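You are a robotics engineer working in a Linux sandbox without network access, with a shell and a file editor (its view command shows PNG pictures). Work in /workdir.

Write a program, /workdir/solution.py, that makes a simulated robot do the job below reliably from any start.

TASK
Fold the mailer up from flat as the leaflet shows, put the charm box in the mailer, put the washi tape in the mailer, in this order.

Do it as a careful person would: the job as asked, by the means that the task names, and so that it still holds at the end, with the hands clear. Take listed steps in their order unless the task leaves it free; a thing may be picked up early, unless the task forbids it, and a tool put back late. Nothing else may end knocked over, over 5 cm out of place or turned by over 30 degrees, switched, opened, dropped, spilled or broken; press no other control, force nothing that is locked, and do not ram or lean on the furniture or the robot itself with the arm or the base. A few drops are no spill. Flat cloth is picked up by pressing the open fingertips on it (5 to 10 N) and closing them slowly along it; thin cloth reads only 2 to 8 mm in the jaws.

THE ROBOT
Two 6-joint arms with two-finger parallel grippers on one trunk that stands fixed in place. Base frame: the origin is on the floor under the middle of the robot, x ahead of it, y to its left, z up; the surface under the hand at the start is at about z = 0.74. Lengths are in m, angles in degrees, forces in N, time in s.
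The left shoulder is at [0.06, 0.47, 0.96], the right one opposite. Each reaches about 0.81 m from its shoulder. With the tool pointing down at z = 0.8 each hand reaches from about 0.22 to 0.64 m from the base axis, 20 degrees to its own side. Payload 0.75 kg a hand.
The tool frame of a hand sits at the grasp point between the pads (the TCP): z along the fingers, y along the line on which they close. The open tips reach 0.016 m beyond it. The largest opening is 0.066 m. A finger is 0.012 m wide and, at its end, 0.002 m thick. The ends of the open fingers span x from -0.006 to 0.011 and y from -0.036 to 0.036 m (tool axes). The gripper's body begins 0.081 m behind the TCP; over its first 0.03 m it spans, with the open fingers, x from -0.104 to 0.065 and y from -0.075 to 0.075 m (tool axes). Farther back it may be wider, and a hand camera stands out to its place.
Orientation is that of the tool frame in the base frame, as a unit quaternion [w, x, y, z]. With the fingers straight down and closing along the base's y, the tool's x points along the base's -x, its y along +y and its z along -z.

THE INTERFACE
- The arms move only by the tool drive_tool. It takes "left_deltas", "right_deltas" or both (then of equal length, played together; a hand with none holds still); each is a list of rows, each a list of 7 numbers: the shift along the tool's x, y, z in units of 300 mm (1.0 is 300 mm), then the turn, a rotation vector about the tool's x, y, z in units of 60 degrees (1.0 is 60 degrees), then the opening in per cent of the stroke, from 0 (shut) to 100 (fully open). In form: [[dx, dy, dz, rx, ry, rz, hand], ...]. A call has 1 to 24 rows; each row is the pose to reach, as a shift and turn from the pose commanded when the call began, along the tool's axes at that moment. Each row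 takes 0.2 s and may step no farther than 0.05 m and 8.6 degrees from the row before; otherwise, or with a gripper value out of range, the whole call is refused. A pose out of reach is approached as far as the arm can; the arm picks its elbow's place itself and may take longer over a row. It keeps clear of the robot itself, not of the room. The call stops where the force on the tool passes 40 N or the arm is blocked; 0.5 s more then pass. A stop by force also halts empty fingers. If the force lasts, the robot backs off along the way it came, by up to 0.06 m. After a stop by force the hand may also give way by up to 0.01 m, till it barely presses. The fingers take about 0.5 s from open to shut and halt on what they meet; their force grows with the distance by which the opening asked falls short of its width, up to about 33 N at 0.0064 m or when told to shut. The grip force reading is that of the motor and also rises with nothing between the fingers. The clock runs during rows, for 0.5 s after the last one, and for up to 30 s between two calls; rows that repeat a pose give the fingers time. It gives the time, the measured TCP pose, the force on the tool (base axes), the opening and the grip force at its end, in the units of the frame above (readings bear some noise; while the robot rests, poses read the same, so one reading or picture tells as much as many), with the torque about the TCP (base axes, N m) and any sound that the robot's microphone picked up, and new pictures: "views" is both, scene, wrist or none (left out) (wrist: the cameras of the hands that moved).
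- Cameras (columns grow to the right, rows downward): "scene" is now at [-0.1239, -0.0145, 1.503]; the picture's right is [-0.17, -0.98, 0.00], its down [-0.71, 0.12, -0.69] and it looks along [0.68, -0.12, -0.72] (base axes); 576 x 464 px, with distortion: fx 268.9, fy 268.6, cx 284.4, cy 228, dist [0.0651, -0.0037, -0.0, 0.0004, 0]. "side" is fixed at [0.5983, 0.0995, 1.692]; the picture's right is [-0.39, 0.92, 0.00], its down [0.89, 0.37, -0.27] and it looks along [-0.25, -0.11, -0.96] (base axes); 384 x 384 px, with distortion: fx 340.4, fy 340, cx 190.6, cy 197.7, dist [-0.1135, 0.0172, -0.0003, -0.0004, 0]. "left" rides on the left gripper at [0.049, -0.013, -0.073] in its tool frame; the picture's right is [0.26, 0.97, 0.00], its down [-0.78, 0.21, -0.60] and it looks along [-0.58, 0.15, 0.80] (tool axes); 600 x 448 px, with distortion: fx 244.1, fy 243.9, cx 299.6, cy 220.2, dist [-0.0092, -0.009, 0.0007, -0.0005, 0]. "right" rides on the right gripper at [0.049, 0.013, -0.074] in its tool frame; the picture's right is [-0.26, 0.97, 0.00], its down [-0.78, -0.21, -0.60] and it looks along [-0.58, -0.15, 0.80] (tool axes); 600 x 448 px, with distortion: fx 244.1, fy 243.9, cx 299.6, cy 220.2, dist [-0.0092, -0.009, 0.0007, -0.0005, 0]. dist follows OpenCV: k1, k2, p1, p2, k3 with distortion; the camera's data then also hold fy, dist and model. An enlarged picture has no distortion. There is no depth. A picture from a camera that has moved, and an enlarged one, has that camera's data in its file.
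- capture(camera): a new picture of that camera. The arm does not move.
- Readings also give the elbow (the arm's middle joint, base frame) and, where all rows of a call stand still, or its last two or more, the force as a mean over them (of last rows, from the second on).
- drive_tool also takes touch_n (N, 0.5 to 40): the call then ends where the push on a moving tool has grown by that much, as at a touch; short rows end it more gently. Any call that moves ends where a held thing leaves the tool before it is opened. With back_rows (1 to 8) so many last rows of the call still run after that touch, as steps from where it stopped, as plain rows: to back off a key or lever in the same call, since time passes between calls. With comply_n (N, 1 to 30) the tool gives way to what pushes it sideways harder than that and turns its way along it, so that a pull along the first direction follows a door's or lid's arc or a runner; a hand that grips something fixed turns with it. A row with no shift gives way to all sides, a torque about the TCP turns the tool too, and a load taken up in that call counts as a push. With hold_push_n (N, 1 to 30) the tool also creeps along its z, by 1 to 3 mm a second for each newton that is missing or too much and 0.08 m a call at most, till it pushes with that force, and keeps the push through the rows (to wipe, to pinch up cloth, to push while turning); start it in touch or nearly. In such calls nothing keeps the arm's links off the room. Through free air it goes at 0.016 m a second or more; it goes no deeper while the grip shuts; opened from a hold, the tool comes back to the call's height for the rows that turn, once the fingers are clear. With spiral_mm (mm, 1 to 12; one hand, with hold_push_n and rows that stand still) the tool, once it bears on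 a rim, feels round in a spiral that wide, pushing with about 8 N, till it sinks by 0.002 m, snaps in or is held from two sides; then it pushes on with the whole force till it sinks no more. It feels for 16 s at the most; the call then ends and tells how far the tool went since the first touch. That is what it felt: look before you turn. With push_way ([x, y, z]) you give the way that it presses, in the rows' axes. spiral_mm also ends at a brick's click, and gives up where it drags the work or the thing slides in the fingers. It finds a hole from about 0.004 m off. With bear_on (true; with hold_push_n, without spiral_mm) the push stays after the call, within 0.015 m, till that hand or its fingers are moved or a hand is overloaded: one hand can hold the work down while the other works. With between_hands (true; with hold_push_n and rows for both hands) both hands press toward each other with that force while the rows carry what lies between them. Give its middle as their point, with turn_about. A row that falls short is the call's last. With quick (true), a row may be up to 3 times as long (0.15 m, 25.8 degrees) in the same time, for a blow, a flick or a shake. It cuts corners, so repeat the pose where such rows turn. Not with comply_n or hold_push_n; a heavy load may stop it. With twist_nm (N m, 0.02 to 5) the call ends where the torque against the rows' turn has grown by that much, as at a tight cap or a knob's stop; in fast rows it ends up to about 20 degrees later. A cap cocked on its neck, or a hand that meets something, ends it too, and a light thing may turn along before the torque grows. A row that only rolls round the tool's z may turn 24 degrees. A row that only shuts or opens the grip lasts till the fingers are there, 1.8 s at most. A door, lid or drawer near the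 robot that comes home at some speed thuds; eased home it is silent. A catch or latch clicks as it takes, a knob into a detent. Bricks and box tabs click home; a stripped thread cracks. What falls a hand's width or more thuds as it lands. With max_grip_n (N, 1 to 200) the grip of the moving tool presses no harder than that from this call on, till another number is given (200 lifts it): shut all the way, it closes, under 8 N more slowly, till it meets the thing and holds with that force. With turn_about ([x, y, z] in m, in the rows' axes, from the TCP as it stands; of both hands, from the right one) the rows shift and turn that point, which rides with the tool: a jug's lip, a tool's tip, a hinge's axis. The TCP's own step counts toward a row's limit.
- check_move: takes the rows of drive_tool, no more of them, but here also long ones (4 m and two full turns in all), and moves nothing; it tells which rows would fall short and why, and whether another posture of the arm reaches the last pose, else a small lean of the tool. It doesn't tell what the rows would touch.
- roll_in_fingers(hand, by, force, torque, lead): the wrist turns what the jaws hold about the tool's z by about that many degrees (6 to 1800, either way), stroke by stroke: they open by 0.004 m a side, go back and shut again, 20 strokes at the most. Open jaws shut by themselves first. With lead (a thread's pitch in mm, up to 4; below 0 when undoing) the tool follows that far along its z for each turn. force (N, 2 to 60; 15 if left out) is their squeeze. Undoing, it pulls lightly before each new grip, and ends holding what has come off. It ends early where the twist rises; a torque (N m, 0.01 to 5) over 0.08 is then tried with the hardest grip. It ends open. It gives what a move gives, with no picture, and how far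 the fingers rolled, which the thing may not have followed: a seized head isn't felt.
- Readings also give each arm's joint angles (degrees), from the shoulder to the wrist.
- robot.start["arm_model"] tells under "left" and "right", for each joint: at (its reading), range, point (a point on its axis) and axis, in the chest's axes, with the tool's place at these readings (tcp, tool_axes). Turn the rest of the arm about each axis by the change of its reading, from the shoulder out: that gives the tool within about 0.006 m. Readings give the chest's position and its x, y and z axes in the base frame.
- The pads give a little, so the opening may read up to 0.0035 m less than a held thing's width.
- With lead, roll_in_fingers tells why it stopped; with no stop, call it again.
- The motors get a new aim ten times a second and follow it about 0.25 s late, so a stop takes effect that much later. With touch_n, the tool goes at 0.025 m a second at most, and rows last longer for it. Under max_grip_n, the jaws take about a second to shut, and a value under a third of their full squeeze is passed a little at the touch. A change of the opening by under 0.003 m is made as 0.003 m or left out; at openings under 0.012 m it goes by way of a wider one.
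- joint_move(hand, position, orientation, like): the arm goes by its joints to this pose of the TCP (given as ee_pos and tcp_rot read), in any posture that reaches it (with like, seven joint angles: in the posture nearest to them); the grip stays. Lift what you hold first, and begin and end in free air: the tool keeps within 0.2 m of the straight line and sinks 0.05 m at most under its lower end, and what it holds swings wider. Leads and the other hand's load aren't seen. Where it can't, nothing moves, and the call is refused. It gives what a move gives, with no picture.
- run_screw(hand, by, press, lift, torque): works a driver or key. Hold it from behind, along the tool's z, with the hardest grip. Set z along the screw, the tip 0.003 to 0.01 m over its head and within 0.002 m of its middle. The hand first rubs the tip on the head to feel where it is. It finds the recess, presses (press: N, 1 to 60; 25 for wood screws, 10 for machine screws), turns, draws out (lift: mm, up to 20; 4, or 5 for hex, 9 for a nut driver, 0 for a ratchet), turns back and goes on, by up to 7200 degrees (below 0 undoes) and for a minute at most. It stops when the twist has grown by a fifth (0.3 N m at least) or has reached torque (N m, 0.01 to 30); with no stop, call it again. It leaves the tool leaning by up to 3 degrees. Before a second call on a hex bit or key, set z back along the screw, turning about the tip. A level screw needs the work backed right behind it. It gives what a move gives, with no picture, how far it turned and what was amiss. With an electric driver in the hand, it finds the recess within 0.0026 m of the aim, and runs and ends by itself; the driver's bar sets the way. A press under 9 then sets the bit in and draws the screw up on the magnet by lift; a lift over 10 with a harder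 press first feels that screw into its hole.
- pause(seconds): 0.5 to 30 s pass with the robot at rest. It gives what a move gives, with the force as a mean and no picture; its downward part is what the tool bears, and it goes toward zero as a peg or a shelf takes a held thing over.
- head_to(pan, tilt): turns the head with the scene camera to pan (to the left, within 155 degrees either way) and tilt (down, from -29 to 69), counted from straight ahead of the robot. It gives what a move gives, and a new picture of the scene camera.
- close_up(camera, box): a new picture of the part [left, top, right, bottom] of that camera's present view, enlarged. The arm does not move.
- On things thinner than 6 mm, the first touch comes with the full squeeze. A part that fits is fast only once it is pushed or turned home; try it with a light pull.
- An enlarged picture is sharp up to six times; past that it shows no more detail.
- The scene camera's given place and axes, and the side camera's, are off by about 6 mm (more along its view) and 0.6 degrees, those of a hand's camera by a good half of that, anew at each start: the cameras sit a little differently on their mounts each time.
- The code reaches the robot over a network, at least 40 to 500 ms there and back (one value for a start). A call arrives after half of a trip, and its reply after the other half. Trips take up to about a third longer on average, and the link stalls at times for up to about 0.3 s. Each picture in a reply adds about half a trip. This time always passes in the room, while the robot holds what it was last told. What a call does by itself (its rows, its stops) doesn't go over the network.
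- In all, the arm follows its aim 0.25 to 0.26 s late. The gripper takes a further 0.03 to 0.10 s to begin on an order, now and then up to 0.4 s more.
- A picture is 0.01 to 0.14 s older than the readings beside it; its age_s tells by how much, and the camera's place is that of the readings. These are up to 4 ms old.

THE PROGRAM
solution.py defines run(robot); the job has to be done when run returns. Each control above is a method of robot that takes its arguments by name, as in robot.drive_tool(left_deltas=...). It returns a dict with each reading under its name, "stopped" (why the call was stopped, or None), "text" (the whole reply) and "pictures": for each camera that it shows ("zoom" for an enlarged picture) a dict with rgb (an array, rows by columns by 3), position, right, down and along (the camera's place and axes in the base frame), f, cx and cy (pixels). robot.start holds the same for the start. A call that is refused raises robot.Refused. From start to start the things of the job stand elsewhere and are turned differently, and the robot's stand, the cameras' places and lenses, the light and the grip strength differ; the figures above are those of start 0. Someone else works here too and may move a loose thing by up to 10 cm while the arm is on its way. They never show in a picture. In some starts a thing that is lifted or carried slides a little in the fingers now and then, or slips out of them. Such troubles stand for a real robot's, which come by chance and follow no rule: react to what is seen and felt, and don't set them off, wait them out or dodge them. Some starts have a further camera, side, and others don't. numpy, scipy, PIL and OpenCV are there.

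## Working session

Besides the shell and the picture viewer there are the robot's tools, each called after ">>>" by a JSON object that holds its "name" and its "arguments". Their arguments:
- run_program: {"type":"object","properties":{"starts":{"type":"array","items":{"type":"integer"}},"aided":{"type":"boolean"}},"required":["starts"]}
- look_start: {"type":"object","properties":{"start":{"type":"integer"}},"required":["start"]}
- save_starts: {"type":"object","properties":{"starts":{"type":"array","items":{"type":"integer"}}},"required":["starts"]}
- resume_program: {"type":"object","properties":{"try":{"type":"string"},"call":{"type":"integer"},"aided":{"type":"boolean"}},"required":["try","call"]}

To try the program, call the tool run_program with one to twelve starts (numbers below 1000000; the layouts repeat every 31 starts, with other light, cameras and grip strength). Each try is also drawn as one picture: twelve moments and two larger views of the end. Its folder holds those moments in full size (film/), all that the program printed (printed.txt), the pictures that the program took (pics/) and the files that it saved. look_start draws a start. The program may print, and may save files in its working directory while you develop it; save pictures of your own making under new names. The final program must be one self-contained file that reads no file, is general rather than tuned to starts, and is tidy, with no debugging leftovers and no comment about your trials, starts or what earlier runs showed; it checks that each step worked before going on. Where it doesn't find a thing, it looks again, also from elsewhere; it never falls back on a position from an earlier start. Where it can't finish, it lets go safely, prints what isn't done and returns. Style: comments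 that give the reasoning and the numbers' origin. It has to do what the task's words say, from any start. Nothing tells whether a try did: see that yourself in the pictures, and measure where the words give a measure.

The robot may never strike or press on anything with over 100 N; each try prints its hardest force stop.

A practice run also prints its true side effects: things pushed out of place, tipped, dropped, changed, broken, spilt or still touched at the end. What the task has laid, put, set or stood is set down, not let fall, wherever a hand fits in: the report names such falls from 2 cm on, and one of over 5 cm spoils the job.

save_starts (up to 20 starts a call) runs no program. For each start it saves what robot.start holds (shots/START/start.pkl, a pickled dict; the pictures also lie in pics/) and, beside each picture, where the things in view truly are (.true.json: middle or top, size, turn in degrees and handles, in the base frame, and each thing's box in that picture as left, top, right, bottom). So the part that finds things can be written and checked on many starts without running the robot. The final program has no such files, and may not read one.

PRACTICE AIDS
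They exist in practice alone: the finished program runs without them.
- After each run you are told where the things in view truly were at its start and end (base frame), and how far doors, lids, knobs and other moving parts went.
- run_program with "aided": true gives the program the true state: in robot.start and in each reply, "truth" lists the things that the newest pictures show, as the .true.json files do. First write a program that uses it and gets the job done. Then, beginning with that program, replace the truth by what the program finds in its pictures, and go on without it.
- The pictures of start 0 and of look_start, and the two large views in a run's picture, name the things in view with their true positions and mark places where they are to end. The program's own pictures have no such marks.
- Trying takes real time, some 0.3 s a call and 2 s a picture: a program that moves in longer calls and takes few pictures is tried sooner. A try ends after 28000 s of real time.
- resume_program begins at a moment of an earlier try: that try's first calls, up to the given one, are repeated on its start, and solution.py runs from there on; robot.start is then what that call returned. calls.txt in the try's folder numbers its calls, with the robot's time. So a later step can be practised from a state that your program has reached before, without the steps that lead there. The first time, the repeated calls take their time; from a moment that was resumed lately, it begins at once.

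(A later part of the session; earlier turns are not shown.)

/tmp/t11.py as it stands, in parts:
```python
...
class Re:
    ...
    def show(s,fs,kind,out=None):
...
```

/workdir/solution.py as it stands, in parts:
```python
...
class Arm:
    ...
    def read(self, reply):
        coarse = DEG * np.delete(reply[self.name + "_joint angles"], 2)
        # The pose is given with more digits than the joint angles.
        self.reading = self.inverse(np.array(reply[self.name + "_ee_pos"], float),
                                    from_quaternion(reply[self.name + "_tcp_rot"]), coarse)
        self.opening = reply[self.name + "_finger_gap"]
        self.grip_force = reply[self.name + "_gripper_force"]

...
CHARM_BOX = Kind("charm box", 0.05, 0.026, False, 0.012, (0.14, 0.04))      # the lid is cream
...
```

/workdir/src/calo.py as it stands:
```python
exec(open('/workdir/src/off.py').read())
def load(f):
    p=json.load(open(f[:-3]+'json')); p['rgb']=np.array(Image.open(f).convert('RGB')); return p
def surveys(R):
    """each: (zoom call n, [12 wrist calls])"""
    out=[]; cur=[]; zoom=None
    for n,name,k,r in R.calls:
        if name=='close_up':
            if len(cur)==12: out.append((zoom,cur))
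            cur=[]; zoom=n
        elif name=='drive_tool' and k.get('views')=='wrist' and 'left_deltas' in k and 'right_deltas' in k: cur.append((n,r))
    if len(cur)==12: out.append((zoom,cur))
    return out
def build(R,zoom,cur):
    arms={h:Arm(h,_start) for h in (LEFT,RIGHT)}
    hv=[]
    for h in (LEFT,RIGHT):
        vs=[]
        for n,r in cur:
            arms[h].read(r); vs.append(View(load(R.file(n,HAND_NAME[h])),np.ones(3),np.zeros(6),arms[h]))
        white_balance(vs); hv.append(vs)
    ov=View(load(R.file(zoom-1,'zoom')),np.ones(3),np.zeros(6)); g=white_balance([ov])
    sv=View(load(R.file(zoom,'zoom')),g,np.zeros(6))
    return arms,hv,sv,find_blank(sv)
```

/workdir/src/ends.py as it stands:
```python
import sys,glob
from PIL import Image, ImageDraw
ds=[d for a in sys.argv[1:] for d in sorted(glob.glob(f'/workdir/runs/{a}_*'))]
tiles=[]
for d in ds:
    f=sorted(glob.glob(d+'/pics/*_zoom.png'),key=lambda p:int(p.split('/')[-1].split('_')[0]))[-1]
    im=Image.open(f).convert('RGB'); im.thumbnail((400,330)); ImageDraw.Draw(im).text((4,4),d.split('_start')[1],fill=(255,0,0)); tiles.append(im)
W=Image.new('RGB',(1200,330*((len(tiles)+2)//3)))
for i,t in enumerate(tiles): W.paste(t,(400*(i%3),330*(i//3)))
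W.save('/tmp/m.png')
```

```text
truly, at the end (base frame, m): mailer middle [0.455, 0.008, 0.741], turned -95.0 degrees; charm box middle [0.456, 0.038, 0.756], turned -96.0 degrees; mailer inside top [0.459, 0.007, 0.743], turned -95.0 degrees; washi tape middle [0.452, -0.032, 0.753], turned -52.0 degrees; mailer right wall top middle [0.445, -0.097, 0.805], turned to 80.0 degrees (shut 90.0, open 0.0); mailer left wall top middle [0.465, 0.112, 0.805], turned to 80.3 degrees (shut 90.0, open 0.0); mailer right outer wall middle [0.445, -0.1, 0.773], turned to 89.6 degrees (shut 90.0, open 0.0); mailer left front ear middle [0.429, 0.116, 0.772], turned to 89.6 degrees (shut 90.0, open 0.0); mailer right front ear middle [0.409, -0.094, 0.772], turned to 89.6 degrees (shut 90.0, open 0.0); mailer right inner wall middle [0.445, -0.093, 0.775], turned to 99.2 degrees (shut 90.0, open 0.0); mailer left outer wall middle [0.465, 0.116, 0.773], turned to 89.6 degrees (shut 90.0, open 0.0); mailer left inner wall middle [0.465, 0.109, 0.775], turned to 99.0 degrees (shut 90.0, open 0.0); mailer right back ear middle [0.482, -0.101, 0.772], turned to 89.6 degrees (shut 90.0, open 0.0); mailer left back ear middle [0.502, 0.109, 0.772], turned to 89.6 degrees (shut 90.0, open 0.0); sequin pot middle [0.58, -0.33, 0.759], turned -90.0 degrees; mailer front wall middle [0.389, 0.014, 0.773], turned to 90.2 degrees (shut 90.0, open 0.0)
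truly, parts that move: mailer right wall top turns from 90 (shut) to 0 (open) degrees: 0 at the start, 0 to 98.9 on the way, 80 at the end; mailer right inner wall turns from 90 (shut) to 0 (open) degrees: 0 at the start, 0 to 110.1 on the way, 99.2 at the end; mailer right outer wall turns from 90 (shut) to 0 (open) degrees: 0 at the start, -0.1 to 90.3 on the way, 89.6 at the end; mailer right front ear turns from 90 (shut) to 0 (open) degrees: 0 at the start, -77.9 to 172 on the way, 89.6 at the end; mailer left front ear turns from 90 (shut) to 0 (open) degrees: 0 at the start, -77.9 to 172 on the way, 89.6 at the end; mailer right back ear turns from 90 (shut) to 0 (open) degrees: 0 at the start, -76.8 to 172 on the way, 89.6 at the end; mailer left outer wall turns from 90 (shut) to 0 (open) degrees: 0 at the start, -3.1 to 90.4 on the way, 89.6 at the end; mailer left wall top turns from 90 (shut) to 0 (open) degrees: 0 at the start, 0 to 99.4 on the way, 80.3 at the end
The mailer is folded, and the charm box and the washi tape are in it.

start 777160: the program ran to its end; ended at 616 s after 291 calls; force stops 0; side effects: none; picture: runs/095_start777160/film.png
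truly, at the start (base frame, m): mailer middle [0.49, -0.059, 0.741], turned -68.0 degrees; charm box middle [0.406, 0.315, 0.753], turned -57.0 degrees; mailer inside top [0.494, -0.057, 0.743], turned -68.0 degrees; washi tape middle [0.333, -0.348, 0.75], turned -24.0 degrees; mailer front wall middle [0.4, -0.096, 0.741], turned to 0.0 degrees (shut 90.0, open 0.0); mailer right front ear middle [0.452, -0.22, 0.741], turned to 0.0 degrees (shut 90.0, open 0.0); mailer right outer wall middle [0.544, -0.188, 0.741], turned to 0.0 degrees (shut 90.0, open 0.0); mailer left front ear middle [0.35, 0.03, 0.741], turned to 0.0 degrees (shut 90.0, open 0.0); mailer right wall top middle [0.557, -0.22, 0.741], turned to 0.0 degrees (shut 90.0, open 0.0); mailer right inner wall middle [0.57, -0.252, 0.741], turned to 0.0 degrees (shut 90.0, open 0.0); mailer left outer wall middle [0.437, 0.071, 0.741], turned to 0.0 degrees (shut 90.0, open 0.0); mailer left inner wall middle [0.411, 0.135, 0.741], turned to 0.0 degrees (shut 90.0, open 0.0); mailer back wall middle [0.581, -0.021, 0.741], turned to 0.0 degrees (shut 90.0, open 0.0); mailer left wall top middle [0.424, 0.103, 0.741], turned to 0.0 degrees (shut 90.0, open 0.0); mailer right back ear middle [0.631, -0.147, 0.741], turned to 0.0 degrees (shut 90.0, open 0.0); mailer left back ear middle [0.529, 0.103, 0.741], turned to 0.0 degrees (shut 90.0, open 0.0)
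truly, at the end (base frame, m): mailer middle [0.468, -0.008, 0.741], turned -99.0 degrees; charm box middle [0.472, 0.019, 0.756], turned -11.0 degrees; mailer inside top [0.472, -0.009, 0.743], turned -99.0 degrees; washi tape middle [0.46, -0.045, 0.753], turned 29.0 degrees; mailer right wall top middle [0.451, -0.112, 0.805], turned to 80.0 degrees (shut 90.0, open 0.0); mailer left wall top middle [0.485, 0.095, 0.805], turned to 80.2 degrees (shut 90.0, open 0.0); mailer left front ear middle [0.449, 0.101, 0.772], turned to 89.6 degrees (shut 90.0, open 0.0); mailer right outer wall middle [0.451, -0.116, 0.773], turned to 89.6 degrees (shut 90.0, open 0.0); mailer right front ear middle [0.415, -0.106, 0.772], turned to 89.6 degrees (shut 90.0, open 0.0); mailer right inner wall middle [0.452, -0.109, 0.775], turned to 99.2 degrees (shut 90.0, open 0.0); mailer left outer wall middle [0.485, 0.099, 0.773], turned to 89.6 degrees (shut 90.0, open 0.0); mailer left inner wall middle [0.484, 0.092, 0.775], turned to 99.0 degrees (shut 90.0, open 0.0); mailer right back ear middle [0.488, -0.118, 0.772], turned to 89.6 degrees (shut 90.0, open 0.0); mailer left back ear middle [0.521, 0.089, 0.772], turned to 89.6 degrees (shut 90.0, open 0.0); mailer front wall middle [0.402, 0.002, 0.773], turned to 90.3 degrees (shut 90.0, open 0.0); sequin pot middle [0.58, -0.43, 0.759], turned -90.0 degrees
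truly, parts that move: mailer front wall turns from 90 (shut) to 0 (open) degrees: 0 at the start, -0.1 to 161.1 on the way, 90.3 at the end; mailer right front ear turns from 90 (shut) to 0 (open) degrees: 0 at the start, -77.4 to 172 on the way, 89.6 at the end; mailer right outer wall turns from 90 (shut) to 0 (open) degrees: 0 at the start, 0 to 90.1 on the way, 89.6 at the end; mailer left front ear turns from 90 (shut) to 0 (open) degrees: 0 at the start, -77.4 to 172 on the way, 89.6 at the end; mailer right wall top turns from 90 (shut) to 0 (open) degrees: 0 at the start, 0 to 98.8 on the way, 80 at the end; mailer right inner wall turns from 90 (shut) to 0 (open) degrees: 0 at the start, 0 to 108.4 on the way, 99.2 at the end; mailer left outer wall turns from 90 (shut) to 0 (open) degrees: 0 at the start, -2.5 to 90.3 on the way, 89.6 at the end; mailer left inner wall turns from 90 (shut) to 0 (open) degrees: 0 at the start, 0 to 110.8 on the way, 99 at the end
The mailer is folded, and the charm box and the washi tape are in it.

start 884093: the program ran to its end; ended at 696 s after 325 calls; force stops 0; side effects: none; picture: runs/095_start884093/film.png
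truly, at the start (base frame, m): mailer middle [0.459, -0.025, 0.741], turned -95.0 degrees; charm box middle [0.36, 0.286, 0.753], turned 15.0 degrees; mailer inside top [0.463, -0.025, 0.743], turned -95.0 degrees; washi tape middle [0.399, -0.37, 0.75], turned -54.0 degrees; mailer right front ear middle [0.351, -0.151, 0.741], turned to 0.0 degrees (shut 90.0, open 0.0); mailer left front ear middle [0.373, 0.118, 0.741], turned to 0.0 degrees (shut 90.0, open 0.0); mailer right inner wall middle [0.441, -0.233, 0.741], turned to 0.0 degrees (shut 90.0, open 0.0); mailer right wall top middle [0.444, -0.199, 0.741], turned to 0.0 degrees (shut 90.0, open 0.0); mailer right outer wall middle [0.447, -0.164, 0.741], turned to 0.0 degrees (shut 90.0, open 0.0); mailer left outer wall middle [0.47, 0.115, 0.741], turned to 0.0 degrees (shut 90.0, open 0.0); mailer left wall top middle [0.473, 0.15, 0.741], turned to 0.0 degrees (shut 90.0, open 0.0); mailer front wall middle [0.361, -0.016, 0.741], turned to 0.0 degrees (shut 90.0, open 0.0); mailer left inner wall middle [0.476, 0.184, 0.741], turned to 0.0 degrees (shut 90.0, open 0.0); mailer right back ear middle [0.544, -0.167, 0.741], turned to 0.0 degrees (shut 90.0, open 0.0); sequin pot middle [0.53, -0.38, 0.759], turned -90.0 degrees; mailer left back ear middle [0.566, 0.102, 0.741], turned to 0.0 degrees (shut 90.0, open 0.0)
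truly, at the end (base frame, m): mailer middle [0.458, 0.008, 0.741], turned -96.0 degrees; charm box middle [0.459, 0.041, 0.756], turned 85.0 degrees; mailer inside top [0.462, 0.007, 0.743], turned -96.0 degrees; washi tape middle [0.455, -0.033, 0.753], turned -16.0 degrees; mailer right wall top middle [0.447, -0.097, 0.805], turned to 80.4 degrees (shut 90.0, open 0.0); mailer left wall top middle [0.469, 0.112, 0.805], turned to 80.2 degrees (shut 90.0, open 0.0); mailer left front ear middle [0.433, 0.116, 0.772], turned to 89.6 degrees (shut 90.0, open 0.0); mailer right outer wall middle [0.447, -0.1, 0.773], turned to 89.6 degrees (shut 90.0, open 0.0); mailer right front ear middle [0.411, -0.093, 0.772], turned to 89.6 degrees (shut 90.0, open 0.0); mailer right inner wall middle [0.447, -0.093, 0.775], turned to 98.8 degrees (shut 90.0, open 0.0); mailer left outer wall middle [0.469, 0.116, 0.773], turned to 89.6 degrees (shut 90.0, open 0.0); mailer left inner wall middle [0.468, 0.109, 0.775], turned to 99.1 degrees (shut 90.0, open 0.0); mailer right back ear middle [0.484, -0.101, 0.772], turned to 89.6 degrees (shut 90.0, open 0.0); mailer left back ear middle [0.506, 0.108, 0.772], turned to 89.6 degrees (shut 90.0, open 0.0); sequin pot middle [0.53, -0.38, 0.759], turned -90.0 degrees; mailer front wall middle [0.392, 0.015, 0.773], turned to 90.3 degrees (shut 90.0, open 0.0)
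truly, parts that move: mailer right front ear turns from 90 (shut) to 0 (open) degrees: 0 at the start, -76.7 to 172 on the way, 89.6 at the end; mailer left front ear turns from 90 (shut) to 0 (open) degrees: 0 at the start, -76.7 to 172 on the way, 89.6 at the end; mailer right inner wall turns from 90 (shut) to 0 (open) degrees: 0 at the start, -0.1 to 109.3 on the way, 98.8 at the end; mailer right wall top turns from 90 (shut) to 0 (open) degrees: 0 at the start, 0 to 99 on the way, 80.4 at the end; mailer right outer wall turns from 90 (shut) to 0 (open) degrees: 0 at the start, 0 to 90.3 on the way, 89.6 at the end; mailer left outer wall turns from 90 (shut) to 0 (open) degrees: 0 at the start, -2.6 to 90.5 on the way, 89.6 at the end; mailer left wall top turns from 90 (shut) to 0 (open) degrees: 0 at the start, 0 to 99.2 on the way, 80.2 at the end; mailer front wall turns from 90 (shut) to 0 (open) degrees: 0 at the start, -0.1 to 160.9 on the way, 90.3 at the end
The mailer is folded, and the charm box and the washi tape are in it.

start 946657: the program ran to its end; ended at 721 s after 329 calls; force stops 1, the hardest at 40 N; side effects: none; picture: runs/095_start946657/film.png
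truly, at the start (base frame, m): mailer middle [0.45, -0.025, 0.741], turned 114.0 degrees; charm box middle [0.397, 0.365, 0.753], turned 79.0 degrees; mailer inside top [0.447, -0.027, 0.743], turned 114.0 degrees; washi tape middle [0.443, -0.398, 0.75], turned -177.0 degrees; mailer back wall middle [0.361, -0.066, 0.741], turned to 0.0 degrees (shut 90.0, open 0.0); mailer left back ear middle [0.418, -0.188, 0.741], turned to 0.0 degrees (shut 90.0, open 0.0); mailer right wall top middle [0.378, 0.134, 0.741], turned to 0.0 degrees (shut 90.0, open 0.0); mailer right inner wall middle [0.364, 0.165, 0.741], turned to 0.0 degrees (shut 90.0, open 0.0); mailer right outer wall middle [0.393, 0.102, 0.741], turned to 0.0 degrees (shut 90.0, open 0.0); mailer right back ear middle [0.307, 0.058, 0.741], turned to 0.0 degrees (shut 90.0, open 0.0); mailer left outer wall middle [0.508, -0.153, 0.741], turned to 0.0 degrees (shut 90.0, open 0.0); mailer right front ear middle [0.483, 0.138, 0.741], turned to 0.0 degrees (shut 90.0, open 0.0); mailer left wall top middle [0.522, -0.185, 0.741], turned to 0.0 degrees (shut 90.0, open 0.0); mailer left inner wall middle [0.536, -0.216, 0.741], turned to 0.0 degrees (shut 90.0, open 0.0); sequin pot middle [0.48, -0.33, 0.759], turned -90.0 degrees; mailer front wall middle [0.54, 0.015, 0.741], turned to 0.0 degrees (shut 90.0, open 0.0)
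truly, at the end (base frame, m): mailer middle [0.466, 0.003, 0.741], turned 81.0 degrees; charm box middle [0.465, 0.029, 0.756], turned 171.0 degrees; mailer inside top [0.462, 0.004, 0.743], turned 81.0 degrees; washi tape middle [0.46, -0.036, 0.753], turned -163.0 degrees; mailer left wall top middle [0.449, -0.101, 0.805], turned to 80.1 degrees (shut 90.0, open 0.0); mailer right wall top middle [0.483, 0.107, 0.805], turned to 80.3 degrees (shut 90.0, open 0.0); sequin pot middle [0.48, -0.33, 0.759], turned -90.0 degrees; mailer left outer wall middle [0.449, -0.104, 0.773], turned to 89.6 degrees (shut 90.0, open 0.0); mailer right back ear middle [0.447, 0.113, 0.772], turned to 89.6 degrees (shut 90.0, open 0.0); mailer left inner wall middle [0.45, -0.097, 0.775], turned to 99.2 degrees (shut 90.0, open 0.0); mailer left back ear middle [0.413, -0.095, 0.772], turned to 89.6 degrees (shut 90.0, open 0.0); mailer left front ear middle [0.486, -0.107, 0.772], turned to 89.6 degrees (shut 90.0, open 0.0); mailer right outer wall middle [0.483, 0.11, 0.773], turned to 89.6 degrees (shut 90.0, open 0.0); mailer right inner wall middle [0.482, 0.103, 0.775], turned to 99.0 degrees (shut 90.0, open 0.0); mailer right front ear middle [0.519, 0.101, 0.772], turned to 89.6 degrees (shut 90.0, open 0.0); mailer back wall middle [0.4, 0.014, 0.773], turned to 90.2 degrees (shut 90.0, open 0.0)
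truly, parts that move: mailer back wall turns from 90 (shut) to 0 (open) degrees: 0 at the start, -0.1 to 160.6 on the way, 90.2 at the end; mailer left back ear turns from 90 (shut) to 0 (open) degrees: 0 at the start, -75.8 to 172 on the way, 89.6 at the end; mailer right wall top turns from 90 (shut) to 0 (open) degrees: 0 at the start, 0 to 98.8 on the way, 80.3 at the end; mailer right inner wall turns from 90 (shut) to 0 (open) degrees: 0 at the start, -0.1 to 109.6 on the way, 99 at the end; mailer right outer wall turns from 90 (shut) to 0 (open) degrees: 0 at the start, -0.1 to 90.3 on the way, 89.6 at the end; mailer right back ear turns from 90 (shut) to 0 (open) degrees: 0 at the start, -75.8 to 172 on the way, 89.6 at the end; mailer left outer wall turns from 90 (shut) to 0 (open) degrees: 0 at the start, -0.1 to 90.4 on the way, 89.6 at the end; mailer right front ear turns from 90 (shut) to 0 (open) degrees: 0 at the start, -78 to 172 on the way, 89.6 at the end
fold_wall: stopped in row 6 (right hand): the force on the tool passed its limit at 40 N (the readings are from after the stop); the commanded pose is now the measured one
The mailer is folded, and the charm box and the washi tape are in it.
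```

```bash
cd /workdir; cat > /tmp/t14.py <<'E'
__name__='x'; exec(open('/tmp/t11.py').read())
for start in (93061,12907,466210):
    r=Re('095',start)
    hand=[f for f in r.fs[30:] if 'left' in f and f.replace('left','right') not in r.fs]
    print(start); r.show(hand,CHARM_BOX)
E
python3 src/ends.py 095; cmp solution.py src/final_v5.py && echo same
```

```text
same
```

View /tmp/m.png

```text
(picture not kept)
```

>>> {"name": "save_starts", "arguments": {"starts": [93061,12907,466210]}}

```text
shots/93061: start.pkl, pics/000_scene.true.json, pics/000_right.true.json, pics/000_left.true.json, pics/000_side.true.json
shots/12907: start.pkl, pics/000_scene.true.json, pics/000_right.true.json, pics/000_left.true.json, pics/000_side.true.json
shots/466210: start.pkl, pics/000_scene.true.json, pics/000_right.true.json, pics/000_left.true.json, pics/000_side.true.json
```

```bash
python3 -W ignore /tmp/t14.py
```

```text
shares 1.0
93061
337_left.png (array([0.621 , 0.2924]), -62.9, False) tip [0.6241 0.2963 0.827 ]
339_left.png (array([0.6812, 0.2763]), -59.0, False) tip [0.6223 0.2932 0.7805]
348_left.png (array([0.6772, 0.2786]), -58.1, False) tip [0.6755 0.2851 0.8254]
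349_left.png (array([0.6798, 0.2758]), -58.1, False) tip [0.6756 0.2785 0.7798]
shares 0.996
12907
039_left.png (array([0.4871, 0.355 ]), -75, False) tip [0.487  0.3595 0.8239]
041_left.png (array([0.4874, 0.3537]), -76.0, False) tip [0.4868 0.3578 0.7808]
326_left.png (array([0.4764, 0.392 ]), -75, False) tip [0.474  0.3962 0.8257]
327_left.png (array([0.5094, 0.4357]), -76.0, False) tip [0.4778 0.3949 0.7796]
336_left.png (array([0.5395, 0.4683]), -75, False) tip [0.5372 0.4716 0.8242]
337_left.png (array([0.5394, 0.467 ]), -75, False) tip [0.5396 0.4713 0.7813]
shares 0.9933333333333333
466210
039_left.png (array([0.3662, 0.3394]), -32.9, False) tip [0.365  0.3414 0.8216]
041_left.png (array([0.346 , 0.3995]), -35.5, False) tip [0.3661 0.34   0.7799]
377_left.png (array([0.344 , 0.4052]), -35.7, False) tip [0.3425 0.4058 0.8222]
378_left.png (array([0.3452, 0.4052]), -35.7, False) tip [0.3434 0.4049 0.7796]
```

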